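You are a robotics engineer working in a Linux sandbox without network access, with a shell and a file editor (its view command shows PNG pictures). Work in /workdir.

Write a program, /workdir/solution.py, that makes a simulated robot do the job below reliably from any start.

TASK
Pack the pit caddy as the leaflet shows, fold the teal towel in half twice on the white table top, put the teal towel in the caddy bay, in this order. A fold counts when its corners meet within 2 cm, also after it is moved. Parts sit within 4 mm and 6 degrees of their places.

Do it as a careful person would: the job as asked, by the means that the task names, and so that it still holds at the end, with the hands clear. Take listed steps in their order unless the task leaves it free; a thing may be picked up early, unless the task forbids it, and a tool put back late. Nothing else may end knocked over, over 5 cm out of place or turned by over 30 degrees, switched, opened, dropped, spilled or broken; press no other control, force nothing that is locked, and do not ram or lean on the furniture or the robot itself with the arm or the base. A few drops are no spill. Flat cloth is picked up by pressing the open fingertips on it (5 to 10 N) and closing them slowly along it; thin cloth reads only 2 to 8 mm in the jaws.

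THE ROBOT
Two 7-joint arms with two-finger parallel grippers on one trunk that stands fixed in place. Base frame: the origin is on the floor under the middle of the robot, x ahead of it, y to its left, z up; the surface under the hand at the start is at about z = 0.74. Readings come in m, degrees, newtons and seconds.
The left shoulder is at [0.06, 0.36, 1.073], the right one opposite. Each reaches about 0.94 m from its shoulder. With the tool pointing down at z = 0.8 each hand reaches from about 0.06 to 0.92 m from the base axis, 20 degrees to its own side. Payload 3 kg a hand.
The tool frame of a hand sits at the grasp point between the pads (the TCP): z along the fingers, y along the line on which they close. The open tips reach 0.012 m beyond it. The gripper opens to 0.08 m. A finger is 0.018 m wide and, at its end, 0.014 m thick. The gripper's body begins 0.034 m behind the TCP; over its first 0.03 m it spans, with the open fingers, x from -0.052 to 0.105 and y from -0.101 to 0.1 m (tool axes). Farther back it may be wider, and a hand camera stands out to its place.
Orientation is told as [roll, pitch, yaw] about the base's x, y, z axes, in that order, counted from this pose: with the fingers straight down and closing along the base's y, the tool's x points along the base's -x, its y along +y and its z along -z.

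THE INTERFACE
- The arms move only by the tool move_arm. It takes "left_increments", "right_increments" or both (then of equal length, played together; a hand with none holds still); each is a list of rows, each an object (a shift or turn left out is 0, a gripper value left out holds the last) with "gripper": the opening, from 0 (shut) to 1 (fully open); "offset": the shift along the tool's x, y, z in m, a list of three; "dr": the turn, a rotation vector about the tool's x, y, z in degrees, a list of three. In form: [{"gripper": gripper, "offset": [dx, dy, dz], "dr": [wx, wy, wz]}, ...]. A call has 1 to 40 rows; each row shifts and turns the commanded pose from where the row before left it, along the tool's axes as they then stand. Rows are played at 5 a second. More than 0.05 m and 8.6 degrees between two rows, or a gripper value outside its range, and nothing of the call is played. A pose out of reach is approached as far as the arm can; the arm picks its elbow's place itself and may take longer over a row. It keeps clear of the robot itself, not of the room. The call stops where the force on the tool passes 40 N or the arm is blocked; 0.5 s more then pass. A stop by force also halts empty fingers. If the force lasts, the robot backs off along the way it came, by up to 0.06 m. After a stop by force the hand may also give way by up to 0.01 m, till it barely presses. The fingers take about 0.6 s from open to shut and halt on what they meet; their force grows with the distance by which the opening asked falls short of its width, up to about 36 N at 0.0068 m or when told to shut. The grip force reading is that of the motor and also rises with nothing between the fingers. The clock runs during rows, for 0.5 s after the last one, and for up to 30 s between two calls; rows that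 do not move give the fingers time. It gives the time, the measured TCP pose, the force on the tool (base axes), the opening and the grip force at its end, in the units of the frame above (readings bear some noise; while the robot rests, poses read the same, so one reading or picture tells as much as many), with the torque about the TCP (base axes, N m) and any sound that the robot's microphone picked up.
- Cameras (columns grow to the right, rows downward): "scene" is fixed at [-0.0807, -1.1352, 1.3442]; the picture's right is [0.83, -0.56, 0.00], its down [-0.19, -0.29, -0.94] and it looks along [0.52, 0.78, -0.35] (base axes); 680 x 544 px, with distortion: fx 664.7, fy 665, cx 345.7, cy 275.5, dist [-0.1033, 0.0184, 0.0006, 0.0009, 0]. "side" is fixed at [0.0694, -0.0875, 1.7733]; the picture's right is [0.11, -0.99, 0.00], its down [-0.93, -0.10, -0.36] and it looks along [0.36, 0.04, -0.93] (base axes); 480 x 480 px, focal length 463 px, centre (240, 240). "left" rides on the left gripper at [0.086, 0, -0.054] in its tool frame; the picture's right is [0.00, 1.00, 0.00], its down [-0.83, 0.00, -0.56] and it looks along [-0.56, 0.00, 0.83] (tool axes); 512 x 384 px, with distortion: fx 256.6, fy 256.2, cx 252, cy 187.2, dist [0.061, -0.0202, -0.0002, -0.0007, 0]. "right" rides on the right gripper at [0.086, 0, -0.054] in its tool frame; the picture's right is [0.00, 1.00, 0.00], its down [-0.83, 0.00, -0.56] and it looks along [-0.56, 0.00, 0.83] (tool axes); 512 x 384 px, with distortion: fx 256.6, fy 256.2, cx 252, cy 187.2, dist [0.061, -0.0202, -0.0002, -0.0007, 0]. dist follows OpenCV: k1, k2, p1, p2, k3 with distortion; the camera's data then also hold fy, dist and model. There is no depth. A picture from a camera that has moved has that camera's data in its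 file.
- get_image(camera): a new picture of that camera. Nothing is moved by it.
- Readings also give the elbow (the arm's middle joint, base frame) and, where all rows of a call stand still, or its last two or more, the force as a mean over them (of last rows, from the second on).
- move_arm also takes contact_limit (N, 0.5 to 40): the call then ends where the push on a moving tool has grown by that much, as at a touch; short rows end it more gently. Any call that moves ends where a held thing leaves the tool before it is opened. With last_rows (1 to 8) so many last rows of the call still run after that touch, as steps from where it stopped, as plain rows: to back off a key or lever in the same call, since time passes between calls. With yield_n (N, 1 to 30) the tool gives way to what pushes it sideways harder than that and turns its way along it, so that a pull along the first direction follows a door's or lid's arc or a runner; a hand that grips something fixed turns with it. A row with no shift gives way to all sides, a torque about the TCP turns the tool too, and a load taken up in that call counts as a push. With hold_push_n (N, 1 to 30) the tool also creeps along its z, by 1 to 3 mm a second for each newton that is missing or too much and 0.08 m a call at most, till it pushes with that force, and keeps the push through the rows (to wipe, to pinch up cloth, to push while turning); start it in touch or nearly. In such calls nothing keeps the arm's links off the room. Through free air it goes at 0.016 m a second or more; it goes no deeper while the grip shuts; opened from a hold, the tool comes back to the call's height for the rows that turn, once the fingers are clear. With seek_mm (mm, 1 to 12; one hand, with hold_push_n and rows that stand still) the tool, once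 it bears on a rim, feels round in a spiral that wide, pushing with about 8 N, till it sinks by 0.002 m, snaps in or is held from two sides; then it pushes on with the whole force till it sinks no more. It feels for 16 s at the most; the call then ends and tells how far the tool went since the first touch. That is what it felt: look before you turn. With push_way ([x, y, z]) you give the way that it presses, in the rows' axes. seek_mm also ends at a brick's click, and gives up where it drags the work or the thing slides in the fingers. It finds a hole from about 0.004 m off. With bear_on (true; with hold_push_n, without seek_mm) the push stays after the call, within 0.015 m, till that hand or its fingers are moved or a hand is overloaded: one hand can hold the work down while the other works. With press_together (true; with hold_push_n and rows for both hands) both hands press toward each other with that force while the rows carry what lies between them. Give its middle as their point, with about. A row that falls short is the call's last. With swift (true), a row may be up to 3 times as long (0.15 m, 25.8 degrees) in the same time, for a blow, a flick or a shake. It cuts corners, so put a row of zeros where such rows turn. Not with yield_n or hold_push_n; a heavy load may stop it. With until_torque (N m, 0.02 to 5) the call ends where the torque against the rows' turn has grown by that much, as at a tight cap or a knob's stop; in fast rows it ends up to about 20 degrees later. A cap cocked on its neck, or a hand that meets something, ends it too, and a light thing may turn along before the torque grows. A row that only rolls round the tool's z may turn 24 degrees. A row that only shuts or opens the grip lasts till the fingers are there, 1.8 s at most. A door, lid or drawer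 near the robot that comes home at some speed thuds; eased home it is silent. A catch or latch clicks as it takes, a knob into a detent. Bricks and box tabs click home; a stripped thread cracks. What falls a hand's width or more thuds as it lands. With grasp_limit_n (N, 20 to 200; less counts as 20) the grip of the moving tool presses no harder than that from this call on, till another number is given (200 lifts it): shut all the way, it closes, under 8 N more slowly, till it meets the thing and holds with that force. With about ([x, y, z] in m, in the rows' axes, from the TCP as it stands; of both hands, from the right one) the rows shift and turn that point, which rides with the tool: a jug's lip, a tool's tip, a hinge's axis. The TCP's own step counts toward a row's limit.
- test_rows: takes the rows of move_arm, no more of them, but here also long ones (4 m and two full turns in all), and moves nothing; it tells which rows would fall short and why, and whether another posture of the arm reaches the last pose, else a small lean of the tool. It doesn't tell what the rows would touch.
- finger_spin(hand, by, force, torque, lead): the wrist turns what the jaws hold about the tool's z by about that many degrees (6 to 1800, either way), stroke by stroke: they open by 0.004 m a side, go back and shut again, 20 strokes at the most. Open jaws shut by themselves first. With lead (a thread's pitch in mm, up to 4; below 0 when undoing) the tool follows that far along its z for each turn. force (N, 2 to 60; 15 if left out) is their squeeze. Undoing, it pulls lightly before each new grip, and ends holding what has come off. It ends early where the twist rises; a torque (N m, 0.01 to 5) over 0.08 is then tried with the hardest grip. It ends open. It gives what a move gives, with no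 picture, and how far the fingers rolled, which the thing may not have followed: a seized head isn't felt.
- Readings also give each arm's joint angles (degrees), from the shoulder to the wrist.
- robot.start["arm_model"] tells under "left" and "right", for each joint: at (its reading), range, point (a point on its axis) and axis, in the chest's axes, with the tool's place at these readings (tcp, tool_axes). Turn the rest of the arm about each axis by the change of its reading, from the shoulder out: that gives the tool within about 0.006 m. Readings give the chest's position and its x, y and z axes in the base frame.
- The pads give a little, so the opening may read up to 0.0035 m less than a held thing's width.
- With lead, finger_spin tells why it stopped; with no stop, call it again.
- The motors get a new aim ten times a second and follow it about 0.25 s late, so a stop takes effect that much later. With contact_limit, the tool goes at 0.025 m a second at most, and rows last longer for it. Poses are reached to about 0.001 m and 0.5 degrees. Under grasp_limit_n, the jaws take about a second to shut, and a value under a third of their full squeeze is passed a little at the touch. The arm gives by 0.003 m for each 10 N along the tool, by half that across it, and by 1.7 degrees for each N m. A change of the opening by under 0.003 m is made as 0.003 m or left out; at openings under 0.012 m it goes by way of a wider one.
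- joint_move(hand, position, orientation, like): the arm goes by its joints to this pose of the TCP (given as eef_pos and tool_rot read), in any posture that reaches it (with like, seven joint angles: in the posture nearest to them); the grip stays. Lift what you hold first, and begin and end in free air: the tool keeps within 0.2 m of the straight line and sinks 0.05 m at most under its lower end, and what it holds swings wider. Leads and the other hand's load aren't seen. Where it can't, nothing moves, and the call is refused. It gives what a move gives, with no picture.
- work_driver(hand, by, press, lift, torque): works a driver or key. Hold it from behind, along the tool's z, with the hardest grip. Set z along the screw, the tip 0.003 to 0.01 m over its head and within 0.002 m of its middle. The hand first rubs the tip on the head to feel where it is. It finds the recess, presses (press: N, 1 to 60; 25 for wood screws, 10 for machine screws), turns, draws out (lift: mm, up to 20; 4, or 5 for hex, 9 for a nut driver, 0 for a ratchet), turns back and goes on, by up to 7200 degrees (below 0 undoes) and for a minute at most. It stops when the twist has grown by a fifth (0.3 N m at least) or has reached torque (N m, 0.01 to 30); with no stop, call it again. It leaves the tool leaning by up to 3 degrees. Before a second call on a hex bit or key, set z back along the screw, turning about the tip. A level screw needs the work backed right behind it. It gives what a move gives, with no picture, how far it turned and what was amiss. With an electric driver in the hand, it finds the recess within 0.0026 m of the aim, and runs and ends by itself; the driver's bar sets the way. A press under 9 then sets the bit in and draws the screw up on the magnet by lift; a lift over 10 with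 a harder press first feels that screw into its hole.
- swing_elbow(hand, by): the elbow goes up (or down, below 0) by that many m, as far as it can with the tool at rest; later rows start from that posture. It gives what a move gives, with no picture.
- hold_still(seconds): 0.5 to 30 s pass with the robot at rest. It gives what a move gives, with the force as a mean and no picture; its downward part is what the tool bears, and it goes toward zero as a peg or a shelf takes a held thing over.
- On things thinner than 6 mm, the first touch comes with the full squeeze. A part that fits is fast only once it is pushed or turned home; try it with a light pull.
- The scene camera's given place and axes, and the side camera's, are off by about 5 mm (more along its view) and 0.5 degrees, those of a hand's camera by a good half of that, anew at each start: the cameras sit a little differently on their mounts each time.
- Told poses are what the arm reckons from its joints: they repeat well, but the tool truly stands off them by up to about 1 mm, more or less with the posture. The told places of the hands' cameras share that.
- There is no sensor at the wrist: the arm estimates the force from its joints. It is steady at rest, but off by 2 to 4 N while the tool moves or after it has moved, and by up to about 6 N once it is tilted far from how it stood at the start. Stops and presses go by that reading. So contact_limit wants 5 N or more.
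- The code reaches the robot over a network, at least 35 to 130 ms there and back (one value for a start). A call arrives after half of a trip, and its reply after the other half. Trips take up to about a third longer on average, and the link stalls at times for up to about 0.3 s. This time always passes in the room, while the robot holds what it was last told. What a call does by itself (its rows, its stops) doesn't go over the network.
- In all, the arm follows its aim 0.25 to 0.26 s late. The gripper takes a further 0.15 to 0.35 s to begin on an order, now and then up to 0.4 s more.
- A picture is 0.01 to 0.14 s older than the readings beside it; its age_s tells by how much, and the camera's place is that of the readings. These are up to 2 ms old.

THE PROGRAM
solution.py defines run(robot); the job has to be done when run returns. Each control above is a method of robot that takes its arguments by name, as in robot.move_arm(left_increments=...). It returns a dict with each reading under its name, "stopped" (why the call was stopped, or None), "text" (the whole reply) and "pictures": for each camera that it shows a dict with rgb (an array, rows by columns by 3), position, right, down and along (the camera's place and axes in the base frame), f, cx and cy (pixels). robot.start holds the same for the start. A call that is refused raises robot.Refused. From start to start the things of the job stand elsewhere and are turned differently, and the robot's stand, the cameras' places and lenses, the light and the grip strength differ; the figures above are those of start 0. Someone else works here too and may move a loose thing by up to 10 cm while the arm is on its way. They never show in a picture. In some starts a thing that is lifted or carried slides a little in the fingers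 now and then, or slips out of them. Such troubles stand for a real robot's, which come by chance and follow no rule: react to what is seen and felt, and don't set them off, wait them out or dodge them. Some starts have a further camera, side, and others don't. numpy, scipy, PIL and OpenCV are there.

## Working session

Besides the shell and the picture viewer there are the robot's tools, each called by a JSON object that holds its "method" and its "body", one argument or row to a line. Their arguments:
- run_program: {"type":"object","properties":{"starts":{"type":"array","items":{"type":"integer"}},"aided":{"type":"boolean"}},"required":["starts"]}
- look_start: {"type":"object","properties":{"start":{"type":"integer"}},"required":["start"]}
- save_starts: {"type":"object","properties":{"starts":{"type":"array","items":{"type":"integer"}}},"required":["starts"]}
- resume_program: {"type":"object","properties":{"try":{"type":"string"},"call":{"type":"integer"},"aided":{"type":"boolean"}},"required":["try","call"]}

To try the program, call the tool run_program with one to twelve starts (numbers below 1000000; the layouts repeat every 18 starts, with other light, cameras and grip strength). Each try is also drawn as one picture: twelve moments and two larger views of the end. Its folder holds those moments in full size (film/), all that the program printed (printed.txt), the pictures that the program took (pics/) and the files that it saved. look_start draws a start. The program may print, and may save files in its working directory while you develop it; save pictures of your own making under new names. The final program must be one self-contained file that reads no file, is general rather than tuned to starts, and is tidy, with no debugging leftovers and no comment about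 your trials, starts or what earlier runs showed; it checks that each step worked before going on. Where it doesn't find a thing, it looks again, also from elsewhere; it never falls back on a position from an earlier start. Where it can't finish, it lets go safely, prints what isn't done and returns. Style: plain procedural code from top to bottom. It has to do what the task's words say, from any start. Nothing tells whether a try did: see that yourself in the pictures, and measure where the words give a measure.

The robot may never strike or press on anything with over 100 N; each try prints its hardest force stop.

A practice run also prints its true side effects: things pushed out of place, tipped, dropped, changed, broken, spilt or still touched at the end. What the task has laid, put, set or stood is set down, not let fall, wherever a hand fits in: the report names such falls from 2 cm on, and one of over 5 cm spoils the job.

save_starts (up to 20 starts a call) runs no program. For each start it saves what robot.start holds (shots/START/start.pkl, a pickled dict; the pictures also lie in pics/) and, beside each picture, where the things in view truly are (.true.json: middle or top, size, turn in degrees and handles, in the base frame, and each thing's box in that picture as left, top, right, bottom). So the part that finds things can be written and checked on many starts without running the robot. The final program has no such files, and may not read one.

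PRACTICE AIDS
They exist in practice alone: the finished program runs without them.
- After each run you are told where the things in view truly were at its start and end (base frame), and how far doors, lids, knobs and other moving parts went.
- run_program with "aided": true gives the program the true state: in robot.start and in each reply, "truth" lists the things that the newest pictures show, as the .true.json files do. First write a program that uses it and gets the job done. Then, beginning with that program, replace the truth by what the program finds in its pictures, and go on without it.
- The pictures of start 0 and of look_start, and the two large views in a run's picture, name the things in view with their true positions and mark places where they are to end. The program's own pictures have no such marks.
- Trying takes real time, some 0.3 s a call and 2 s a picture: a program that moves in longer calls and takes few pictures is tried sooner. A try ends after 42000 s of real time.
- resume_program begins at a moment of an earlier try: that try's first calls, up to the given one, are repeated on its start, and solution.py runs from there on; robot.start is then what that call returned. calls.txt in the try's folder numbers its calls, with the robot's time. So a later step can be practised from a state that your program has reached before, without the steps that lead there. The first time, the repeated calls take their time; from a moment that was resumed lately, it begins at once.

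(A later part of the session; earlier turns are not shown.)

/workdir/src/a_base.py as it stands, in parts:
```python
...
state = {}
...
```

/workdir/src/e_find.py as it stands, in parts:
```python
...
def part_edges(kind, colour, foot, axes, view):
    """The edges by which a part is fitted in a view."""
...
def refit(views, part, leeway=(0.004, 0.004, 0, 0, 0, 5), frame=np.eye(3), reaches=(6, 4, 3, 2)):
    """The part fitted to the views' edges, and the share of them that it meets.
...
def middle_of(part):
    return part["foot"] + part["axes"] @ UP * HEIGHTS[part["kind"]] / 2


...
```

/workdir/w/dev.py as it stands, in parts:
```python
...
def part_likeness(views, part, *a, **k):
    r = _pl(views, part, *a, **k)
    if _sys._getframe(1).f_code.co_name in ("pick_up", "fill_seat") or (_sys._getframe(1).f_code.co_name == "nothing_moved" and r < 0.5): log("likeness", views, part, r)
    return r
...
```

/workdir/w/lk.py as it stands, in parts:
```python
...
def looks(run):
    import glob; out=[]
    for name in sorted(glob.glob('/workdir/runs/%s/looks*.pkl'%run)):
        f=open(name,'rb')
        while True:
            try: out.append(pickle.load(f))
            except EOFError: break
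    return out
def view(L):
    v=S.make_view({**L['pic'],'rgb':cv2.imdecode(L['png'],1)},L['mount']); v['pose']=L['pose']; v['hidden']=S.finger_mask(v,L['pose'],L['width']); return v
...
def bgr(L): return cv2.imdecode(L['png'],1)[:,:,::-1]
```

```bash
cd /workdir && cat src/h_towel_see.py src/i_towel.py
```

```text
# ---------------------------------------------------------------- seeing the towel

TOWEL_LONG, TOWEL_SHORT = 0.389, 0.275
OUTLINE_GAP = 0.002


def plan_view(views, name, low, high, gap, height=0.002):
    """A layer as seen from above on a level: one map for each view, NaN where it doesn't show."""
    xs, ys = np.arange(low[0], high[0], gap), np.arange(low[1], high[1], gap)
    cells = lattice(xs, ys, [state["table"] + height])
    return np.array([sample(layer(view, name), project(view, cells)).reshape(len(xs), len(ys)) for view in views])


def towel_outline(views, low, high, gap=0.001, height=0.002):
    """The outline of the teal patch that the views agree on, counterclockwise; or None."""
    teal = np.nan_to_num(np.fmin.reduce(plan_view(views, "teal", low, high, gap, height)))
    teal = cv2.morphologyEx(cv2.GaussianBlur(teal, (0, 0), 0.8), cv2.MORPH_CLOSE, np.ones((5, 5), np.uint8))
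    patches, _ = cv2.findContours(np.uint8(teal > 0.45), cv2.RETR_EXTERNAL, cv2.CHAIN_APPROX_NONE)
    patch = max(patches, key=cv2.contourArea, default=None)
    if patch is None or cv2.contourArea(patch) * gap ** 2 < 0.001:
        return None
    line = ndimage.gaussian_filter1d(patch[:, 0, ::-1] * gap + np.asarray(low)[:2], 1.5, axis=0, mode="wrap")
    line = line[::int(np.sign(area_of(line)))]
    along = np.r_[0, np.cumsum(length(np.diff(line, axis=0)))]
    return np.c_[tuple(np.interp(np.arange(0, along[-1], OUTLINE_GAP), along, line[:, k]) for k in (0, 1))]


def area_of(outline):
    return np.sum(outline[:, 0] * np.roll(outline[:, 1], -1) - outline[:, 1] * np.roll(outline[:, 0], -1)) / 2


def left_of(way):
    return np.asarray(way)[..., ::-1] * [-1, 1]


def straight_run(points):
    """The line along which these points set out: a point on it, its way, and how far they keep to it."""
    for count in range(8, min(len(points), 30), 2):
        middle = points[2:count].mean(axis=0)
        way = unit((points[2:count] - middle).T @ np.arange(count - 2))
        if count > 8 and np.abs((points[2:count] - middle) @ left_of(way)).max() > 0.0015:
            break
        run = middle, way, count * OUTLINE_GAP
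    return run


def flatness(views, tip, inward):
    """How evenly the cloth is shaded behind a corner, from 0 (in folds) to 1 (flat)."""
    reach, aside = lattice(span(0.012, 0.065, 0.003), span(-25, 25, 5)).T
    points = np.c_[tip + reach[:, None] * direction(heading(inward) + aside), 0 * reach + state["table"] + 0.002]
    shades = [np.log(sample(cv2.GaussianBlur(layer(view, "bright"), (0, 0), 1), project(view, points)) + 0.001)
              for view in views]
    return ramp(np.mean([shade.std() for shade in shades if np.isfinite(shade).all()] or 1), 0.12, 0.06)


def corners_of(outline, views):
    """The outline's pointed places, those first that look most like a corner of the towel."""
    sharp, pointed = (wrap(heading(np.roll(outline, -reach, axis=0) - outline)
                           - heading(outline - np.roll(outline, reach, axis=0))) for reach in (8, 20))
    corners = []
    for index in np.flatnonzero((sharp > 25) & (sharp == ndimage.maximum_filter1d(sharp, 21, mode="wrap"))):
        onward = np.roll(outline, -index, axis=0)
        (a, way_a, run_a), (b, way_b, run_b) = straight_run(onward), straight_run(np.roll(onward[::-1], 1, axis=0))
        angle = (heading(way_b) - heading(way_a)) % 360
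        tip = a + way_a * np.linalg.lstsq(np.c_[way_a, -way_b], b - a, rcond=None)[0][0]
        inward = direction(heading(way_a) + angle / 2)
        square = (np.exp(-((angle - 92) / 18) ** 2) * ramp(length(outline - tip).min(), 0.008, 0.004)
                  * (0.4 + 0.3 * ramp(run_a, 0.016, 0.05) + 0.3 * ramp(run_b, 0.016, 0.05)))
        if square < 0.25:
            tip, inward = onward[0], left_of(unit(onward[12] - onward[-12]))
        even = flatness(views, tip, inward)
        score = max(square * (0.35 + 0.65 * even), 0.08 + 0.17 * ramp(pointed[index], 30, 120))
        puckered = any(length(tip - spot) < 0.07 for spot in state["released"])
        corners.append({"tip": tip, "inward": inward, "square": square > 0.25, "flat": even > 0.4, "index": index,
                        "score": score * (0.6 if puckered else 1.0)})
    return sorted(corners, key=lambda corner: -corner["score"])


def edge_between(outline, first, second):
    """How straight the outline runs from one corner to the other, from 0 to 1."""
    stretch = np.roll(outline, -first["index"], axis=0)[:(second["index"] - first["index"]) % len(outline)]
    off = (stretch - first["tip"]) @ left_of(unit(second["tip"] - first["tip"]))
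    return ramp(np.abs(off).max(), 0.035, 0.012)


def rectangle_of(outline):
    """The four corners of the outline's straight sides, counterclockwise from a long side; and its worst stray."""
    corners = cv2.boxPoints(cv2.minAreaRect(np.float32(outline))).astype(float)
    corners = corners[::int(np.sign(area_of(corners)))]
    if length(corners[1] - corners[0]) < length(corners[2] - corners[1]):
        corners = np.roll(corners, 1, axis=0)
    for _ in range(3):
        normals = left_of(unit(np.roll(corners, -1, axis=0) - corners))
        off = dot(outline[:, None] - corners, normals)
        side = off.argmin(axis=1)
        lines = [cv2.fitLine(np.float32(outline[side == k] * 1000), cv2.DIST_HUBER, 0, 0.01, 0.01).ravel()
                 for k in range(4) if np.sum(side == k) > 5]
        if len(lines) < 4:
            break
        corners = np.array([a[2:] + a[:2] * np.linalg.lstsq(np.c_[a[:2], -b[:2]], b[2:] - a[2:], rcond=None)[0][0]
                            for a, b in zip(np.roll(lines, 1, axis=0), lines)], float) / 1000
    missing = length(outline[:, None] - corners).min(axis=0).max()
    return corners, max(np.abs(off.min(axis=1)).max(), missing * 0.7)


def clean_edge(outline, way):
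    """The two corners of a long side of the towel that lies flat to beyond the middle, counterclockwise; or None.

    A hem that was held may be tucked under a little, so only the side that trailed along this way counts,
    unless the towel shows its full width.
    """
    corners = rectangle_of(outline)[0]
    for first, second in (corners[:2], corners[2:]):
        ahead = unit(second - first)
        along, depth = (outline - first) @ ahead, (outline - first) @ left_of(ahead)
        flanks = [along[(depth > 0.02) & (depth < TOWEL_SHORT / 2 + 0.025) & (side * (along - TOWEL_LONG / 2) > 0)]
                  for side in (-1, 1)]
        if min(map(len, flanks)) < 50 or max(map(np.ptp, flanks)) > 0.02:
            continue
        start, end = map(np.median, flanks)
        base = depth[(depth < 0.1) & (along > start + 0.025) & (along < end - 0.025)]
        trailed = way is not None and left_of(ahead) @ way > 0.7
        if (abs(end - start - TOWEL_LONG) < 0.018 and len(base) and np.abs(base).max() < 0.011
                and -(0.068 if trailed else 0.008) < np.median(depth[depth > 0.19].tolist() or 0) - TOWEL_SHORT < 0.02):
            return first + start * ahead, first + end * ahead
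    return None


def loop_of(outline, way, along, across):
    """The middle and the outward way of the folded side that led along this way; None unless the fold is neat.

    Neat is a rectangle of about this size along that side and across it. If the corners of the
    layers don't meet, one layer stands out and the rectangle is too large.
    """
    corners, stray = rectangle_of(outline)
    sides = np.roll(corners, -1, axis=0) - corners
    lead = (-left_of(unit(sides)) @ way).argmax()
    excess = length(np.roll(sides, -lead, axis=0)) - [along, across] * 2
    if stray > 0.011 or excess.max() > 0.010 or excess.min() < -0.021:
        return None
    outward = unit(-left_of(sides[lead] - sides[lead - 2]))
    return corners.mean(axis=0) + outward * ((corners[lead] + sides[lead] / 2 - corners.mean(axis=0)) @ outward), outward


def edge_near(view, spot, outward):
    """The towel's edge where it is expected at this spot, as seen from near; None if it isn't there."""
    steps = np.arange(-0.025, 0.0251, 0.0005)
    spots = spot + steps[:, None, None] * outward + span(-0.015, 0.015, 0.003)[:, None] * left_of(outward)
    points = np.dstack([spots, np.full(spots.shape[:2], state["table"] + 0.003)])
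    teal = np.nan_to_num(sample(layer(view, "teal"), project(view, points))) > 0.45
    if teal[:20].mean() < 0.7 or teal[-20:].mean() > 0.3:
        return None
    return spot + outward * np.median(steps[-1 - teal[::-1].argmax(axis=0)])


def work_area():
    """The low and high corner of the part of the table where the towel is looked for."""
    x, y = state["walls"] - ROOM
    return np.array([state.get("front", x - 0.30), y - 0.95]), np.array([x + 0.48, y + 0.2])


def centre_of(outline):
    return (outline.min(axis=0) + outline.max(axis=0)) / 2


def front_edge(views):
    """Where the white table top begins."""
    x, y = state["walls"] - ROOM
    white = np.nan_to_num(plan_view(views, "white", [x - 0.3, y - 0.65], [x, y - 0.2], 0.002)).max(axis=0)
    return x - 0.294 + 0.002 * np.flatnonzero(white.mean(axis=1) < 0.3).max(initial=0)


def chart_table(robot):
    """Notes where the towel and the other heap of cloth lie, and how much room each spot of the table has."""
    x, y = state["walls"] - ROOM
    spots = (("right", 0.0, -0.88, 20), ("right", 0.1, -0.5, 5), ("left", 0.0, -0.3, 20))
    views = [look_from(robot, hand, np.array([x + ahead, y + aside, state["table"] + 0.36, 0, pitch, 0]))
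             for hand, ahead, aside, pitch in spots]
    state.setdefault("front", front_edge(views))
    low, high = work_area()
    outline = towel_outline(views, low, high)
    if outline is None:
        raise Unfinished("the towel was not found")
    state["towel"] = centre_of(outline)
    cells = lattice(np.arange(low[0], high[0], 0.01), np.arange(low[1], high[1], 0.01), [state["table"]])
    state["heaps"] = {"shirt": heap_cloud(views, "yellow", cells[cells[:, 1] < y - 0.25], 0.14)}
    bare = np.nan_to_num([plan_view(views, name, low, high, 0.01) for name in ("white", "teal")]).max(axis=(0, 1))
    bare = ndimage.binary_closing(np.pad(bare > 0.4, 2), iterations=2)
    to_rim = ndimage.distance_transform_edt(bare)[2:-2, 2:-2] * 0.01 - 0.02
    to_things = cKDTree(obstacles()[:, :2]).query(cells[:, :2])[0].reshape(to_rim.shape)
    state["room"] = np.minimum(2 * to_rim, to_things)


def room_at(spots):
    return np.nan_to_num(sample(state["room"].T, (spots[..., :2] - work_area()[0]) / 0.01))


def stand_back(robot):
    """Takes the hands up and away from each other, and raises the elbows."""
    aims = state["aim"]
    apart = min(aims["left"][1] - aims["right"][1] - 0.34, 0)
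    ways = {hand: [np.r_[aims[hand][0], aims[hand][1] + share * apart * (hand == "right"),
                         max(aims[hand][2], state["table"] + height), aims[hand][3:]]
                   for share, height in ((0.3, 0.16), (1, SAFE_HEIGHT))] for hand in HANDS}
    if move(robot, ways):
        for hand in HANDS[::-1] * 2:
            go(robot, hand, ways[hand][1], step=0.02)
    for hand in HANDS:
        note(robot.swing_elbow(hand=hand, by=0.2))


def see_towel(robot):
    """Looks at the towel from two sides; returns its outline and its likely corners."""
    def vantage():
        return np.clip(state["towel"], [0.45, -0.4], [0.6, 0.15])

    for _ in range(3):
        stand_back(robot)
        x, y = vantage()
        poses = {hand: np.array([x - 0.09 * side, y + 0.145 * side, state["table"] + 0.36, 0, -3, -90 * side])
                 for hand, side in SIDE.items()}
        if move(robot, abreast(poses), opening=0.08):
            park(robot)
        views = [look(robot, hand) for hand in HANDS]
        outline = towel_outline(views, *work_area())
        if outline is None:
            chart_table(robot)
            continue
        state["towel"] = centre_of(outline)
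        if abs(vantage()[1] - y) < max(0.26 - np.ptp(outline[:, 1]) / 2, 0.035):
            break
    if outline is None:
        raise Unfinished("the towel was not found")
    return outline, corners_of(outline, views)


# ---------------------------------------------------------------- handling the towel

NIP_OPENING, NIP_PUSH, FINGERTIP = 0.05, 6, np.array([0.018, 0.014, 0.012])
NIP_PITCHES = (-15, 12)
HANDIEST = np.array([0.48, 0.0])  # Round this spot both hands reach best.


def fingertips_down(spot, yaw, pitch):
    """The poses at which the lowest line of the fingertips lies on the table, midway over the spot."""
    spot, yaw, pitch = np.asarray(spot, float), np.asarray(yaw, float), np.asarray(pitch, float)
    edge, (cos, sin) = np.sign(pitch) * FINGERTIP[0] / 2, np.moveaxis(direction(pitch), -1, 0)
    place = spot - direction(yaw) * (edge * cos - FINGERTIP[2] * sin)[..., None]
    height = state["table"] + FINGERTIP[2] * cos + edge * sin
    return np.stack(np.broadcast_arrays(place[..., 0], place[..., 1], height, 0.0, pitch, yaw), -1)


def abreast(goals, starts=None):
    """Ways to the goals on which two hands swing round each other, so that neither crosses the other's place."""
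    ways = {hand: segment((starts or state["aim"])[hand], goal, 5) for hand, goal in goals.items()}
    if len(goals) == 2:
        middles, gaps = (ways["left"] + ways["right"])[:, :2] / 2, (ways["left"] - ways["right"])[[0, -1], :2]
        halves = direction(90 + segment(*wrap(heading(gaps) - 90), 5)) * segment(*length(gaps), 5)[:, None] / 2
        for hand in goals:
            ways[hand][:, :2] = middles + SIDE[hand] * halves
    return {hand: way[1:] for hand, way in ways.items()}


def corner_nips(hand, corner, facing):
    """Poses for pinching a corner, with the hand facing about that way.

    On a flat corner one fingertip stands near the tip and the other one farther in. Where the cloth
    lies in folds, they close across the tip, so that they catch nothing else.
    """
    if corner["flat"]:
        closings = heading(corner["inward"]) + np.array([-44, 0, 44]) * (1 if corner["square"] else 0.6)
        spots = corner["tip"] + 0.017 * corner["inward"] + direction(closings) * (NIP_OPENING + FINGERTIP[1]) / 2
    else:
        closings = heading(corner["inward"]) + np.array([65, 90, 115])
        spots = np.tile(corner["tip"] + 0.026 * corner["inward"], (3, 1))
    yaws = wrist_yaw(hand, spots, facing + wrap(closings - 90 - facing, 180))[0]
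    return np.vstack([fingertips_down(spots, yaws, pitch) for pitch in NIP_PITCHES])


def free_hands(poses, cloud, opening=NIP_OPENING, margin=0.012):
    return all(clearance(raised(pose, 0.003), opening, cloud) > margin for pose in poses)


def nip(robot, hand, pose, slide=0.0):
    """Presses the open fingertips on the cloth, pinches it up and takes them off the table.

    With a slide of 1 the finger on the tool's -y side stays put and the other one goes the whole way.
    """
    go(robot, hand, raised(pose, 0.03), step=0.03)
    trust_readings(hand)
    if go(robot, hand, raised(pose, 0.005), contact_limit=8) == "out of reach":
        return False
    for _ in range(4):
        count = int(np.ceil(state["width"][hand] / 0.005 - 0.1))
        openings = np.linspace(state["width"][hand], 0, count + 1)[1:]
        rows = [{"gripper": float(opening / 0.08), "offset": [0, -slide * state["width"][hand] / count / 2, 0]}
                for opening in openings]
        reply = robot.move_arm(**{hand + "_increments": [{}] * 3 + rows + [{}]}, hold_push_n=NIP_PUSH - slide,
                               push_way=(-UP @ tool_axes(pose)).tolist(), grasp_limit_n=200)
        note(reply, exact=[hand])
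        if not reply["stopped"]:
            break
    go(robot, hand, raised(state["aim"][hand], 0.006), opening=0)
    return has_cloth(hand)


def has_cloth(hand, layers=2):
    """Whether at least so many layers of cloth lie between the fingers."""
    return {2: 0.0013, 3: 0.0027, 4: 0.0032}[layers] < state["width"][hand] < 0.03


def leave_cloth(robot, hands, opening=0.06):
    if hands:
        note(robot.move_arm(**{hand + "_increments": [{"gripper": opening / 0.08}] for hand in hands}))
        move(robot, {hand: [raised(state["aim"][hand], 0.06)] for hand in hands}, step=0.02)


def take_cloth(robot, poses):
    """Pinches the cloth with each hand at its pose; lets go again unless all of them get hold of it."""
    for hand, pose in poses.items():
        for _ in range(3):
            if nip(robot, hand, pose):
                break
            leave_cloth(robot, [hand], NIP_OPENING)
        else:
            leave_cloth(robot, list(poses))
            return False
    return True


def pair_merit(outline, first, second):
    """How much it promises to lift the towel by these two corners.

    The ends of a long side are best. A short side helps too, but not twice running.
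    """
    gap = second["tip"] - first["tip"]
    aimed = [ramp(abs(abs(wrap(heading(way) - heading(corner["inward"]))) - 45), 30, 14)
             for corner, way in ((first, gap), (second, -gap)) if corner["square"]]
    straight = max(edge_between(outline, first, second), edge_between(outline, second, first))
    short = 0.0 if 0.17 < state["spacing"] < TOWEL_SHORT else 0.7
    side = np.interp(length(gap), [0.12, 0.21, 0.29, 0.33, 0.4, 0.42], [0, short, short, 1, 1, 0])
    return np.interp(length(gap), [0.1, 0.4], [0.08, 0.22]) + side * (0.6 * min(aimed, default=0) + 0.4 * straight)


def plan_lift(robot, outline, corners):
    """Chooses two corners to lift the towel by, or else one; returns each hand's corner and pose.

    A little chance is mixed in, so that a choice that leads nowhere isn't made over and over.
    """
    plans, cloud = [], obstacles()
    corners = [(corner, corner["score"] * state["dice"].uniform(0.75, 1.25)) for corner in corners[:7]]
    for (left, left_score), (right, right_score) in permutations(corners, 2):
        gap = left["tip"] - right["tip"]
        if length(gap) > 0.12 and abs(wrap(heading(gap) - 90)) < 92:
            facings, picks = {"left": heading(-gap), "right": heading(gap)}, dict(zip(HANDS, (left, right)))
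            poses = {hand: corner_nips(hand, picks[hand], facings[hand])[order]
                     for hand, order in zip(HANDS, lattice(range(6), range(6)).T)}
            loads = effort({hand: np.stack([poses[hand], raised(poses[hand], 0.12)], 1) for hand in HANDS}, apart=0.11)
            square = sum(direction(2 * (poses[hand][:, 5] - facings[hand]))[:, 0] for hand in HANDS)
            merits = left_score * right_score * pair_merit(outline, left, right) * (0.8 + 0.1 * square)
            plans += [(merits[k], loads[k], picks, {hand: poses[hand][k] for hand in HANDS}) for k in range(len(loads))]
    for hand, (corner, score), facing in product(HANDS, corners, (-90, 90)):
        plans += [(0.02 * score, effort({hand: np.array([pose, raised(pose, 0.12)])}), {hand: corner}, {hand: pose})
                  for pose in corner_nips(hand, corner, facing)]
    tests = Counter()
    for _, load, picks, poses in sorted(plans, key=lambda plan: -plan[0] * (1 - 0.35 * plan[1])):
        on_table = all(pose[0] > state["front"] + 0.03 for pose in poses.values())
        if load < 1 and on_table and tests[len(poses)] < 12 and free_hands(poses.values(), cloud):
            tests[len(poses)] += 1
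            if len(poses) == 1:
                hop(robot, {OTHER[hand]: rest_pose(OTHER[hand]) for hand in poses})
            if can_approach(robot, poses):
                return picks, poses
    return {}, {}


def approach(poses, height=0.26):
    """The ways on which the hands, from high over the table, come to hover over these poses."""
    ways = abreast({hand: at_height(pose, height) for hand, pose in poses.items()})
    return {hand: np.array([*ways[hand], raised(pose, 0.12)]) for hand, pose in poses.items()}


def can_approach(robot, poses):
    ways = approach(poses)
    return effort(ways) < 1.05 and in_reach(robot, {hand: [*ways[hand], raised(poses[hand], 0.003)] for hand in poses})


# Hanging cloth is laid along a course: how far the hands have travelled, and how high the fingertips are.
# A frame tells where: the place at which the hands' middle ends, the heading square to the line between
# the hands, and the lead, which is 1 if they travel along that heading and -1 if against it.

def travel(frames):
    return direction(frames[..., 2]) * frames[..., 3:]


def free_frames(headings, leads, course, width):
    """The frames in which cloth of this width lands on the bare table, with a cost for lack of room."""
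    x, y = state["walls"] - ROOM
    frames = lattice(span(x - 0.14, x + 0.31, 0.025), span(y - 0.66, y - 0.16, 0.025), headings, leads)
    rim = lattice(np.linspace(-course[-1, 0], 0.04, 5), np.linspace(-width / 2, width / 2, 5))
    ahead = travel(frames)[:, None]
    room = room_at(frames[:, None, :2] + ahead * rim[:, :1] + left_of(ahead) * rim[:, 1:]).min(axis=1)
    return frames[room > 0.01], 4 * np.maximum(0.08 - room[room > 0.01], 0)


def lay_ways(frames, pitches, spacing, course):
    ahead, ways = travel(frames)[:, None], {}
    for hand, pitch in pitches.items():
        spots = (frames[:, None, :2] + ahead * (course[:, :1] - course[-1, 0])
                 + left_of(direction(frames[:, 2:3])) * SIDE[hand] * spacing / 2)
        yaw = wrist_yaw(hand, frames, frames[:, 2] - 90 * SIDE[hand])[0]
        ways[hand] = fingertips_down(spots, yaw[:, None], pitch) + course[:, 1:] * np.eye(6)[2]
        ways[hand][..., :2] = spots
    return ways


def rate_lays(frames, costs, pitches, spacing, course, apart=0.09):
    """The frames that the arms can manage, each with its cost and the hands' ways."""
    if not len(frames):
        return []
    ways = lay_ways(frames, pitches, spacing, course)
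    idle = {hand: np.broadcast_to(state["aim"][hand], (len(frames), len(course), 6)) for hand in HANDS}
    loads = effort({**idle, **ways}, apart)
    return [(costs[k] + max(loads[k], 0.3) - 0.002 * sum(pitches.values()), frames[k],
             {hand: ways[hand][k] for hand in ways}) for k in np.flatnonzero(loads < 1.1)]


def lay_down(robot, lays, hands):
    """Lays the hanging cloth in the best of the rated ways that is free and in reach; False if there is none."""
    cloud, tried = obstacles(), []
    for _, frame, ways in sorted(lays, key=lambda lay: lay[0])[:1500]:
        if len(tried) > 14 or any(length((frame - other) * [1, 1, 0.003, 1]) < 0.04 for other in tried):
            continue
        if all(free_hands(way[:0:-1], cloud) for way in ways.values()):
            tried.append(frame)
            lead_in = abreast({hand: way[0] for hand, way in ways.items()})
            if (effort(lead_in) < max(effort(ways), 0.95) + 0.2
                    and in_reach(robot, {hand: [*lead_in[hand], *ways[hand][1:]] for hand in hands})):
                state.update(way=travel(frame), towel=frame[:2].copy(), released=[way[-1, :2] for way in ways.values()])
                return not (move(robot, lead_in, step=0.02)
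                            or move(robot, {hand: way[1:] for hand, way in ways.items()}, step=0.014))
    return False


def give_up(robot):
    """Lowers whatever cloth the hands hold to the table and leaves it there."""
    hands = [hand for hand in HANDS if has_cloth(hand)]
    for height in np.arange(0.03, SAFE_HEIGHT, 0.03) if hands else ():
        lowered = {hand: [at_height(state["aim"][hand], height)] for hand in hands}
        if all(free_hands(way, obstacles()) for way in lowered.values()):
            move(robot, lowered, step=0.02)
            state["towel"] = np.mean([state["aim"][hand][:2] for hand in hands], axis=0)
            break
    leave_cloth(robot, hands)
    state.update(folds=0, way=None)


def lift(robot, hands, height):
    """Lifts the cloth gently; False if a hand has lost it."""
    move(robot, {hand: [at_height(state["aim"][hand], height)] for hand in hands}, step=0.018)
    return all(has_cloth(hand) for hand in hands)


def pull_taut(robot, widest):
    """Moves the hands apart till the cloth between them is straight; returns their distance."""
    def apart(by, **options):
        way = np.r_[unit((state["aim"]["left"] - state["aim"]["right"])[:2]), 0, 0, 0, 0]
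        move(robot, {hand: [state["aim"][hand] + way * SIDE[hand] * by / 2] for hand in HANDS}, **options)

    def spacing():
        return length((state["pose"]["left"] - state["pose"]["right"])[:2])

    apart(widest - spacing(), step=0.0035, contact_limit=5)
    apart(-0.008)
    return spacing()


def hang_out(robot, hands):
    """Holds the towel up over the middle of the free table; returns the hands that still have it and their distance."""
    if not lift(robot, hands, 0.2):
        return go_on_alone(robot, hands)
    gap = length((state["aim"]["left"] - state["aim"]["right"])[:2])
    half, height = (gap / 2 - 0.005, 0.4) if len(hands) == 2 else (0.05, 0.48)
    middle = np.array([0.48, state["walls"][1] - ROOM[1] - 0.42, state["table"] + height, 0, -15, 0])
    move(robot, abreast({hand: middle + SIDE[hand] * np.array([0, half, 0, 0, 0, -90]) for hand in hands}), step=0.03)
    spacing = pull_taut(robot, 0.46) if len(hands) == 2 and all(map(has_cloth, hands)) else 0.0
    return (hands, spacing) if all(map(has_cloth, hands)) else go_on_alone(robot, hands)


def go_on_alone(robot, hands):
    """Takes a hand that has lost the towel out of the way, and hangs the towel from the other one."""
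    for hand in filter(has_cloth, hands):
        hop(robot, {OTHER[hand]: rest_pose(OTHER[hand])}, opening=0.08)
        return hang_out(robot, [hand])
    return [], 0.0


def spread_once(robot, outline, corners):
    """Lifts the towel by two corners, or else by one, lets it hang and lays it out again."""
    picks, poses = plan_lift(robot, outline, corners)
    if not poses or move(robot, approach(poses), opening=NIP_OPENING) or not take_cloth(robot, poses):
        return
    hands, spacing = hang_out(robot, list(poses))
    state.update(folds=0, spacing=spacing)
    neat = [hand for hand in hands if picks[hand]["flat"]]
    hem = -sum(SIDE[hand] * picks[hand]["inward"] @ direction(poses[hand][5] + 90) for hand in neat)
    leads = [np.sign(hem)] if abs(hem) > 0.5 else [-1, 1]
    hang = np.interp(spacing, [0, 0.1, 0.26, 0.33], [0.45, 0.35, TOWEL_LONG - 0.054, TOWEL_SHORT - 0.054])
    # Laid aslant, both a long and a short side can be taken next.
    slant = 90 if not spacing else 0 if spacing > (TOWEL_SHORT if len(neat) == 2 else TOWEL_LONG) else 42
    for share in (1.0, 0.85, 0.6) if hands else ():
        course = np.array([[0, hang + 0.015], [0, hang - 0.004], [0.3 * hang * share, 0.83 * hang],
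                           [(hang + 0.04) * share, 0.035]])
        headings = np.arange(-48, 49, 12) if spacing else np.arange(-180, 180, 15)
        frames, costs = free_frames(headings, leads, course, max(spacing + 0.05, 0.2))
        costs += 0.012 * np.abs(np.abs(wrap(frames[:, 2], 180)) - slant)
        costs += 2 * length(frames[:, :2] - travel(frames) * hang / 2 - HANDIEST)
        lays = [lay for pitches in lattice(*[NIP_PITCHES] * len(hands))
                for lay in rate_lays(frames, costs, dict(zip(hands, pitches)), spacing, course)]
        if lay_down(robot, lays, hands):
            state["towel"] -= state["way"] * hang / 2
            return leave_cloth(robot, hands)
    give_up(robot)
```

```bash
cd /workdir && cat w/dev.py w/lk.py w/e3.py && ls runs | tail -14 && cut -c1-200 runs/061_start7/printed.txt | tail -70
```

```text
# ---------------- DEV instrumentation (not part of the final program)
import pickle as _pk, time as _tm, traceback as _tb, sys as _sys
np.set_printoptions(suppress=True, precision=4, linewidth=250)
_D = {"n": 0, "depth": 0, "looks": 0}
def _fmt(x):
    if isinstance(x, dict):
        if "foot" in x: return "<%s %s %s z%s y%.0f%s>" % (x["colour"], x["kind"], (x["foot"]*1000).round(1), np.degrees(x["axes"][:2,2]).round(1), heading(x["axes"][:,0]), " s%.2f" % x["score"] if "score" in x else "")
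        if "raw" in x: return "view%s" % x.get("id", "")
        if "spot" in x: return "seat(%s %s %.3f)" % (x["colour"], x["kind"], x["rest"])
        return "{" + ",".join("%s:%s" % (k, _fmt(v)) for k, v in x.items()) + "}"
    if isinstance(x, np.ndarray): return str(x.round(4)) if x.size < 13 else "arr%s" % (x.shape,)
    if isinstance(x, (list, tuple)): return "[" + ", ".join(map(_fmt, x[:12])) + "]"
    if isinstance(x, (float, np.floating)): return "%.4g" % x
    if hasattr(x, "move_arm"): return ""
    return str(x)
def log(*a):
    with open("log.txt", "a") as f: f.write("%4d %6.1f %s%s\n" % (_D["n"], state.get("reply", {}).get("t", 0), " " * _D["depth"], " ".join(map(_fmt, a))))
def _wrap(name, args=True, pre=False, extra=None):
    f = globals().get(name)
    if f is None: return
    def g(*a, **k):
        if pre: log(">", name, *(a if args else ()))
        _D["depth"] += 1; t = _tm.process_time()
        try: r = f(*a, **k)
        finally: _D["depth"] -= 1
        log(name, *(a if args and not pre else ()), "->", r, *(extra() if extra else ()), "cpu%.1f" % (_tm.process_time() - t) if _tm.process_time() - t > 1 else "")
        return r
    globals()[name] = g
_look = look
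def look(robot, hand):
    v = _look(robot, hand); _D["looks"] += 1; v["id"] = "%d%s" % (_D["n"], hand[0])
    p = _D["pic"]
    with open("looks%s.pkl" % (_D["looks"] // 100 or ""), "ab") as f:
        _pk.dump(dict(n=_D["n"], hand=hand, by=_sys._getframe(1).f_code.co_name, pic={k: x for k, x in p.items() if k != "rgb"}, png=cv2.imencode(".png", p["rgb"])[1], pose=v["pose"], width=state["width"][hand], mount=state["mount"].get(hand), truth=_D.get("truth"),
                      state={k: x for k, x in state.items() if k not in ("views", "reply", "heaps")}), f)
    return v
class _Robot:
    def __init__(s, r): s.r = r; s.start = r.start; s.Refused = r.Refused
    def __getattr__(s, name):
        f = getattr(s.r, name)
        def g(**k):
            _D["n"] += 1
            try: r = f(**k)
            except s.Refused as e: log("REFUSED", name, str(e)[:200]); raise
            if "truth" in r: _D["truth"] = r["truth"]
            if name == "get_image": _D["pic"] = r["pictures"][k["camera"]]
            elif name == "swing_elbow": log("SWING", _sys._getframe(1).f_code.co_name, k["hand"], state["reply"][k["hand"] + "_elbow"], r[k["hand"] + "_elbow"], np.round(state["reply"][k["hand"] + "_joint angles"]), np.round(r[k["hand"] + "_joint angles"]))
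            elif name == "test_rows":
                if "fall short" in r["text"]: log("short:", r["text"][:130].replace("\n", " "))
            else:
                snd = [l for l in r["text"].splitlines() if "sound" in l.lower() or "heard" in l.lower()]
                extra = [l for l in r["text"].splitlines() if "out of reach" in l or (l.split(":")[0] not in r and not l.startswith(("chest", "left_", "right_", "t:")))]
                if "blocked" in str(r.get("stopped")): log("BLOCK", r["left_elbow"], r["right_elbow"], np.round(r["left_joint angles"]), np.round(r["right_joint angles"]))
                if extra and not r.get("stopped"): log("TEXT", " | ".join(extra)[:400])
                if r.get("stopped") or snd or "contact_limit" in k or "hold_push_n" in k:
                    log("STOP" if r.get("stopped") else "move", str(r.get("stopped")).replace("the force on the tool changed by as much as was asked","touch")[:330], snd, *[(h[0], np.array(r[h + "_eef_pos"]), np.array(r[h + "_force"]), r[h + "_gripper_width"], *((np.array(r[h + "_torque"]), np.array(r[h + "_tool_rot"])) if "hold_push_n" in k else ())) for h in HANDS if h + "_increments" in k])
            return r
        return g
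for _n in ("find_caddy", "find_leaflet", "find_mount", "nothing_moved", "in_reach"): _wrap(_n, args=False)
for _n in ("refit_caddy",): _wrap(_n)
for _n in ("check_grip", "set_jaws"): _wrap(_n)
_wrap("plan_transfer", args=False)
for _n in ("fill_seat", "pick_up", "insert", "shift", "set_down"): _wrap(_n, pre=True)
_wrap("survey", extra=lambda: (len(state["views"]), state["parts"]))
_pl = part_likeness
def part_likeness(views, part, *a, **k):
    r = _pl(views, part, *a, **k)
    if _sys._getframe(1).f_code.co_name in ("pick_up", "fill_seat") or (_sys._getframe(1).f_code.co_name == "nothing_moved" and r < 0.5): log("likeness", views, part, r)
    return r
_run = run
def run(robot):
    try: _run(_Robot(robot))
    except Exception: log(_tb.format_exc()); print(_tb.format_exc()[-600:])
    log("END", [s["filled"] for s in state["seats"]]); _pk.dump({k: x for k, x in state.items() if k not in ("views", "reply")}, open("state.pkl", "wb"))
    print("calls", _D["n"], "looks", _D["looks"], "filled", sum(s["filled"] for s in state["seats"]))
for _n in ("plan_lift", "clean_edge"): _wrap(_n, args=False)
_wrap("lay_down", args=False, extra=lambda: (state["way"], state["aim"]["left"].round(2), state["aim"]["right"].round(2)))
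_wrap("nip", extra=lambda: (state["width"],))
for _n in ("pull_taut", "edge_near"): _wrap(_n)
for _n in ("fold_along", "fold_across", "take_ridge", "draw_packet", "give_up"): _wrap(_n, pre=True)
_wrap("spread_once", args=False, pre=True)
_lo = loop_of
def loop_of(o, *a):
    r = _lo(o, *a); c, st = rectangle_of(o); log("RECT", (length(np.roll(c, -1, 0) - c) * 1000).round(), round(st * 1000, 1), "->", r); return r

_wrap("take_corner", args=False)
def plane_img(v, lo, hi, res=.001):
    P = np.stack(np.broadcast_arrays(np.arange(hi[0], lo[0], -res)[:, None], np.arange(hi[1], lo[1], -res)[None], .742), -1)
    uv = project(v, P).astype(np.float32)
    return np.uint8(255 * np.clip(cv2.remap(v["rgb"], uv[..., 0], uv[..., 1], cv2.INTER_CUBIC)[:, :, ::-1] * .7, 0, 1) ** .7).copy()
def save_img(tag, im):
    _D["snaps"] = _D.get("snaps", 0) + 1; cv2.imwrite("s%02d_%s.png" % (_D["snaps"], tag), im)
def truth_corners():
    t = [t for t in (_D.get("truth") or []) if "towel" in t["name"]]
    return np.array(t[0]["own_corners"]) if t else None
def draw_outline(views, o, tag="see"):
    mid = (o.min(0) + o.max(0)) / 2; lo, hi, res = mid - .26, mid + .26, .0012
    im = plane_img(min(views, key=lambda v: length(v["at"][:2] - mid)), lo, hi, res)
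    px = lambda p: (int((hi[1] - p[1]) / res), int((hi[0] - p[0]) / res))
    for p in o[::2]: cv2.circle(im, px(p), 0, (0, 255, 255), -1)
    for c in corners_of(o, views)[:7]:
        cv2.line(im, px(c["tip"]), px(c["tip"] + .03 * c["inward"]), (0, 0, 255), 1); cv2.putText(im, "%.2f%s" % (c["score"], "f" * int(c["flat"])), px(c["tip"] - .02 * c["inward"] + [0, .015]), 0, .45, (0, 0, 200), 1)
    tc = truth_corners()
    if tc is not None:
        for k, p in enumerate(tc): cv2.circle(im, px(p), 3, (255, 0, 255), 1); cv2.putText(im, str(k), px(p + [0, -.005, 0]), 0, .4, (255, 0, 255), 1)
        log("TRUE", tc.ravel(), np.array([length(tc[i] - tc[j]) for i, j in ((0, 1), (1, 2), (2, 3), (3, 0), (0, 2), (1, 3))]).round(3))
    cv2.putText(im, "n%d mid %.2f %.2f area %.4f" % (_D["n"], *mid, area_of(o)), (4, im.shape[0] - 6), 0, .45, (255, 0, 0), 1)
    save_img(tag, im)
_to = towel_outline
def towel_outline(views, *a, **k):
    o = _to(views, *a, **k)
    if o is not None and _sys._getframe(1).f_code.co_name in ("see_towel", "see_packet"): draw_outline(views, o)
    return o

_pl2 = plan_lift
def plan_lift(robot, o, cs):
    picks, poses = _pl2(robot, o, cs)
    name = "s%02d_see.png" % _D["snaps"]; im = cv2.imread(name); hi = centre_of(o) + .26
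    px = lambda p: (int((hi[1] - p[1]) / .0012), int((hi[0] - p[0]) / .0012))
    for p in poses.values():
        for s in (-1, 1): cv2.circle(im, px(p[:2] + s * .032 * direction(p[5] + 90)), 5, (255, 255, 255), 2)
    cv2.imwrite(name, im); return picks, poses

def scene_snap(robot, tag):
    im = robot.get_image(camera="scene")["pictures"]["scene"]["rgb"][:, :, ::-1]
    cv2.imwrite("h%02d_%s.jpg" % (_D.get("snaps", 0), tag), im)
_ho = hang_out
def hang_out(robot, hands):
    r = _ho(robot, hands); log("HANG", r, state["width"])
    if _D.get("shake_snaps"): scene_snap(robot, "b")
    return r
import sys; sys.path.insert(0,'/workdir')
import pickle, numpy as np, cv2
import solution as S
S.log=lambda *a: None
def looks(run):
    import glob; out=[]
    for name in sorted(glob.glob('/workdir/runs/%s/looks*.pkl'%run)):
        f=open(name,'rb')
        while True:
            try: out.append(pickle.load(f))
            except EOFError: break
    return out
def view(L):
    v=S.make_view({**L['pic'],'rgb':cv2.imdecode(L['png'],1)},L['mount']); v['pose']=L['pose']; v['hidden']=S.finger_mask(v,L['pose'],L['width']); return v
def sheet(items,cols,out='/workdir/w/a.png',scale=1):
    ims=[]
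    for t,im in items:
        im=cv2.resize(np.ascontiguousarray(im),None,fx=scale,fy=scale,interpolation=cv2.INTER_AREA); cv2.putText(im,t,(4,16),0,.5,(0,255,255),1); ims.append(im)
    while len(ims)%cols: ims.append(ims[0]*0)
    cv2.imwrite(out,np.vstack([np.hstack(ims[i:i+cols]) for i in range(0,len(ims),cols)]))
def bgr(L): return cv2.imdecode(L['png'],1)[:,:,::-1]

# ---- batch: fewer rounds
_ft = pack_towel
def pack_towel(robot):
    state["rounds"] = 44; log("PACKED"); _D["shake_snaps"] = True
    _ft(robot); log("DONE")
059_start8
060_start3
061_start1
061_start11
061_start12
061_start13
061_start14
061_start15
061_start17
061_start18
061_start20
061_start4
061_start7
061_start9
Not done: a blue pack could not be packed
calls 734 looks 194 filled 5
```

```bash
cd /workdir && grep -n "fill_seat" runs/061_start7/log.txt | head -40 | cut -c1-120; awk '/seat\(blue pack/{c++} c>=3' runs/061_start7/log.txt | grep -v -E "refit_caddy|in_reach|short:" | cut -c1-260 | head -70
```

```text
7:   7    5.8 > fill_seat  seat(dark wheel 0.004)
25:  36   55.7 fill_seat -> None cpu4.3
26:  36   55.7 > fill_seat  seat(dark wheel 0.004)
53:  81  133.0 fill_seat -> None cpu4.6
54:  81  133.0 > fill_seat  seat(dark wheel 0.029)
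79: 121  199.9 fill_seat -> None cpu6.9
80: 121  199.9 > fill_seat  seat(dark wheel 0.054)
102: 158  259.3 fill_seat -> None cpu4.6
103: 158  259.3 > fill_seat  seat(dark wheel 0.054)
127: 200  324.4 fill_seat -> None cpu4.5
128: 200  324.4 > fill_seat  seat(dark wheel 0.079)
149: 226  366.0 fill_seat -> None cpu3.0
150: 226  366.0 > fill_seat  seat(dark wheel 0.079)
166: 256  416.7 fill_seat -> None cpu4.2
167: 256  416.7 > fill_seat  seat(dark wheel 0.079)
183: 287  469.8 fill_seat -> None cpu4.7
184: 287  469.8 > fill_seat  seat(dark wheel 0.079)
208: 328  532.9 fill_seat -> None cpu4.8
209: 328  532.9 > fill_seat  seat(blue pack 0.004)
225: 357  579.9 fill_seat -> None cpu3.9
226: 357  579.9 > fill_seat  seat(blue pack 0.004)
242: 386  628.6 fill_seat -> None cpu3.7
243: 386  628.6 > fill_seat  seat(blue pack 0.004)
266: 424  680.6 fill_seat -> None cpu4.0
267: 424  680.6 > fill_seat  seat(blue pack 0.004)
283: 453  721.7 fill_seat -> None cpu5.1
284: 453  721.7 > fill_seat  seat(blue pack 0.004)
300: 482  764.3 fill_seat -> None cpu4.9
301: 482  764.3 > fill_seat  seat(blue pack 0.004)
317: 511  805.8 fill_seat -> None cpu5.2
318: 511  805.8 > fill_seat  seat(blue pack 0.004)
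334: 540  848.7 fill_seat -> None cpu5.0
335: 540  848.7 > fill_seat  seat(blue pack 0.004)
351: 569  892.5 fill_seat -> None cpu5.2
352: 569  892.5 > fill_seat  seat(blue pack 0.004)
368: 598  936.7 fill_seat -> None cpu5.5
369: 598  936.7 > fill_seat  seat(blue pack 0.004)
390: 631  983.8 fill_seat -> None cpu5.7
391: 631  983.8 > fill_seat  seat(blue pack 0.004)
412: 664 1029.6 fill_seat -> None cpu5.2
 357  579.9 > fill_seat  seat(blue pack 0.004)
 371  605.9  survey  -> None 6 [<blue pack [631.8  31.6 740. ] z[0. 0.] y117 s0.68>, <blue pack [536.   -2.9 740. ] z[0. 0.] y0 s0.59>, <purple bottle [359.4 159.4 740. ] z[0. 0.] y0 s0.61>, <green bottle [317.  -51.6 740. ] z[0. 0.] y0 s0.40>, <yellow bottle 
 375  610.9  plan_transfer -> [[ 0.536  -0.0029  0.822   0.      0.      0.0803], <blue pack [553.  312.3 744. ] z[0. 0.] y-90>, 0.215] 
 375  610.9  > pick_up  left <blue pack [536.   -2.9 740. ] z[0. 0.] y0 s0.59> [ 0.536  -0.0029  0.822   0.      0.      0.0803] 0.215
 378  616.1   likeness [view378l] <blue pack [536.7  -2.1 740. ] z[0. 0.] y1 s0.59> 0.9968
 378  616.1   nothing_moved -> True 
 380  618.6   likeness [view380l] <blue pack [537.   -1.7 740. ] z[0. 0.] y2 s0.59> 1
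 381  618.6   move None [] [l, [ 0.5377 -0.0021  0.8217], [ 1.3  1.  -0.3], 0.0644]
 382  624.3   set_jaws  left 0 -> 0.0473 
 385  626.6  pick_up -> <blue pack [ 0.5  0.6 82.4] z[ 0.2 -0.1] y-180 s0.59> 
 385  626.6  > insert  <blue pack [ 0.5  0.6 82.4] z[ 0.2 -0.1] y-180 s0.59> seat(blue pack 0.004) <blue pack [553.  312.3 744. ] z[0. 0.] y-90> 0.215
 386  626.6   STOP stopped in row 6 (left hand): the held thing left the tool; the commanded pose is now the measured one [heard: thud] [l, [0.5429 0.1151 0.9549], [-0.2  0.   0.1], 0.0224]
 386  628.6  insert -> [False, None] 
 386  628.6 fill_seat -> None cpu3.7
 386  628.6 > fill_seat  seat(blue pack 0.004)
 400  650.2  survey  -> None 6 [<blue pack [571.5  79.1 763.5] z[14.  55.6] y166 s0.89>, <blue pack [631.8  31.7 740. ] z[0. 0.] y116 s0.69>, <purple bottle [359.8 159.2 740. ] z[0. 0.] y0 s0.61>, <green bottle [316.8 -52.  740. ] z[0. 0.] y0 s0.40>, <yellow b
 404  654.5  plan_transfer -> [[  0.6318   0.0317   0.822    0.       0.     -64.0199], <blue pack [554.  321.2 744. ] z[0. 0.] y91>, 0.215] 
 404  654.5  > pick_up  left <blue pack [631.8  31.7 740. ] z[0. 0.] y116 s0.69> [  0.6318   0.0317   0.822    0.       0.     -64.0199] 0.215
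 407  658.9   likeness [view407l] <blue pack [632.2  31.7 740. ] z[0. 0.] y116 s0.69> 0.9735
 407  658.9   nothing_moved -> True 
 409  660.6   likeness [view409l] <blue pack [632.7  32.1 740. ] z[0. 0.] y117 s0.69> 1
 410  660.6   move None [] [l, [0.6321 0.0315 0.8213], [0.8 0.  0.4], 0.0661]
 411  666.3   set_jaws  left 0 -> 0.0469 
 414  669.0  pick_up -> <blue pack [ 0.1  0.4 81.4] z[-0.2 -0.1] y0 s0.69> 
 414  669.0  > insert  <blue pack [ 0.1  0.4 81.4] z[-0.2 -0.1] y0 s0.69> seat(blue pack 0.004) <blue pack [554.  321.2 744. ] z[0. 0.] y91> 0.215
 416  671.5   check_grip view416l left <blue pack [ 0.1  0.4 81.4] z[-0.2 -0.1] y0 s0.69> -> <blue pack [ 0.6  0.4 82.2] z[-1.7 -0.1] y0 s0.69> 
 418  673.5   check_grip view418l left <blue pack [ 0.6  0.4 82.2] z[-1.7 -0.1] y0 s0.69> -> <blue pack [ 0.6  0.4 81.9] z[-1.7 -0.1] y0 s0.69> 
 420  674.5   STOP stopped in row 1 (left hand): touch; the commanded pose now lies on the row's line, as far along as the tool got [] [l, [0.5536 0.3238 0.8255], [-1.3 -0.2  0.9], 0.0469]
 420  676.9  insert -> [True, <blue pack [ 0.6  0.4 81.9] z[-1.7 -0.1] y0 s0.69>] 
 421  678.4  set_jaws  left 0.0539 -> 0.0539 
 424  680.6  likeness [view424l] <blue pack [553.4 323.2 746. ] z[0. 0.] y92> 1
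 424  680.6 fill_seat -> None cpu4.0
 424  680.6 > fill_seat  seat(blue pack 0.004)
 439  705.2  survey  -> None 6 [<blue pack [571.4  79.1 763.5] z[14.  55.6] y166 s0.89>, <purple bottle [359.7 159.5 740. ] z[0. 0.] y-0 s0.61>, <green bottle [317.7 -52.7 740. ] z[0. 0.] y0 s0.41>, <yellow bottle [411.3  67.7 740. ] z[0. 0.] y0 s0.68>, <red b
 441  710.3  > shift  <blue pack [571.4  79.1 763.5] z[14.  55.6] y166 s0.89> 0
 445  711.5   plan_transfer -> None 
 447  712.8   plan_transfer -> None 
 450  715.1   plan_transfer -> [[   0.589     0.1489    0.7635    0.        0.     -104.0951], <blue pack [595.9  35.4 763.5] z[-55.1 -15.7] y-74 s0.89>, 0.1565] 
 450  715.1   > pick_up  left <blue pack [571.4  79.1 763.5] z[14.  55.6] y166 s0.89> [   0.589     0.1489    0.7635    0.        0.     -104.0951] 0.1565
 453  721.7   pick_up -> None 
 453  721.7  shift -> True cpu1.7
 453  721.7 fill_seat -> None cpu5.1
 453  721.7 > fill_seat  seat(blue pack 0.004)
 468  747.7  survey  -> None 6 [<blue pack [571.4  79.2 763.5] z[13.9 55.6] y166 s0.88>, <purple bottle [359.4 159.6 740. ] z[0. 0.] y0 s0.64>, <green bottle [318.7 -51.6 740. ] z[0. 0.] y-0 s0.54>, <yellow bottle [411.4  66.5 740. ] z[0. 0.] y0 s0.58>, <red b
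 470  752.8  > shift  <blue pack [571.4  79.2 763.5] z[13.9 55.6] y166 s0.88> 0
 474  754.8   plan_transfer -> None 
 476  756.0   plan_transfer -> None 
 479  758.5   plan_transfer -> [[   0.5888    0.149     0.7635    0.        0.     -104.0617], <blue pack [595.6  35.3 763.5] z[-55.1 -15.7] y-74 s0.88>, 0.1565] 
 479  758.5   > pick_up  left <blue pack [571.4  79.2 763.5] z[13.9 55.6] y166 s0.88> [   0.5888    0.149     0.7635    0.        0.     -104.0617] 0.1565
 482  764.3   pick_up -> None 
 482  764.3  shift -> True cpu1.8
 482  764.3 fill_seat -> None cpu4.9
 482  764.3 > fill_seat  seat(blue pack 0.004)
 497  790.2  survey  -> None 6 [<blue pack [571.6  79.  763.5] z[13.9 55.6] y166 s0.88>, <purple bottle [359.5 159.5 740. ] z[0. 0.] y0 s0.64>, <green bottle [317.8 -52.9 740. ] z[0. 0.] y0 s0.45>, <yellow bottle [411.3  67.1 740. ] z[0. 0.] y0 s0.71>, <red bo
 499  794.5  > shift  <blue pack [571.6  79.  763.5] z[13.9 55.6] y166 s0.88> 0
 503  795.7   plan_transfer -> None 
 505  797.0   plan_transfer -> None 
 508  799.4   plan_transfer -> [[   0.5891    0.1488    0.7635    0.        0.     -104.0862], <blue pack [595.9  35.  763.5] z[-55.1 -15.7] y-74 s0.88>, 0.1565] 
 508  799.4   > pick_up  left <blue pack [571.6  79.  763.5] z[13.9 55.6] y166 s0.88> [   0.5891    0.1488    0.7635    0.        0.     -104.0862] 0.1565
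 511  805.8   pick_up -> None 
 511  805.8  shift -> True cpu1.8
 511  805.8 fill_seat -> None cpu5.2
 511  805.8 > fill_seat  seat(blue pack 0.004)
 526  831.4  survey  -> None 6 [<blue pack [571.4  78.9 763.5] z[13.9 55.6] y166 s0.88>, <purple bottle [359.6 159.4 740. ] z[0. 0.] y0 s0.63>, <green bottle [317.1 -52.7 740. ] z[0. 0.] y-0 s0.43>, <yellow bottle [411.8  67.7 740. ] z[0. 0.] y0 s0.67>, <red b
 528  836.5  > shift  <blue pack [571.4  78.9 763.5] z[13.9 55.6] y166 s0.88> 0
 532  838.4   plan_transfer -> None 
 534  839.7   plan_transfer -> None 
 537  842.1   plan_transfer -> [[   0.5889    0.1487    0.7635    0.        0.     -104.0621], <blue pack [595.9  35.  763.5] z[-55.1 -15.7] y-74 s0.88>, 0.1565] 
 537  842.1   > pick_up  left <blue pack [571.4  78.9 763.5] z[13.9 55.6] y166 s0.88> [   0.5889    0.1487    0.7635    0.        0.     -104.0621] 0.1565
 540  848.7   pick_up -> None 
```

```bash
cd /workdir/w && cat > t14.py <<'E'
from lk import *
Ls=looks('061_start7')
L=[l for l in Ls if l['n']==453][0]
v=view(L); S.state.update(L['state'])
p=[p for p in L['state']['parts'] if p['kind']=='pack'][0]
print([ (t['name'],t.get('middle'),t.get('top'),t.get('turn')) for t in L['truth'] if 'pack' in t['name'] or 'batt' in t['name']])
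q,share=S.refit([v],p); print(share,S.part_likeness([v],q),S.middle_of(q))
im=cv2.resize(bgr(L),None,fx=2,fy=2)
for px,_,n,least in S.part_edges('pack','blue',q['foot'],q['axes'],v):
    for x in px: cv2.circle(im,tuple(np.int32(x*2+.5)),1,(0,0,255) if np.isfinite(least) else (0,255,0),-1)
cv2.imwrite('a.png',im)
E
python3 t14.py
```

```text
[('short race pack', None, None, None), ('short race pack', None, None, None)]
0.28 0.5942280250538001 [0.5829 0.1266 0.7635]
```

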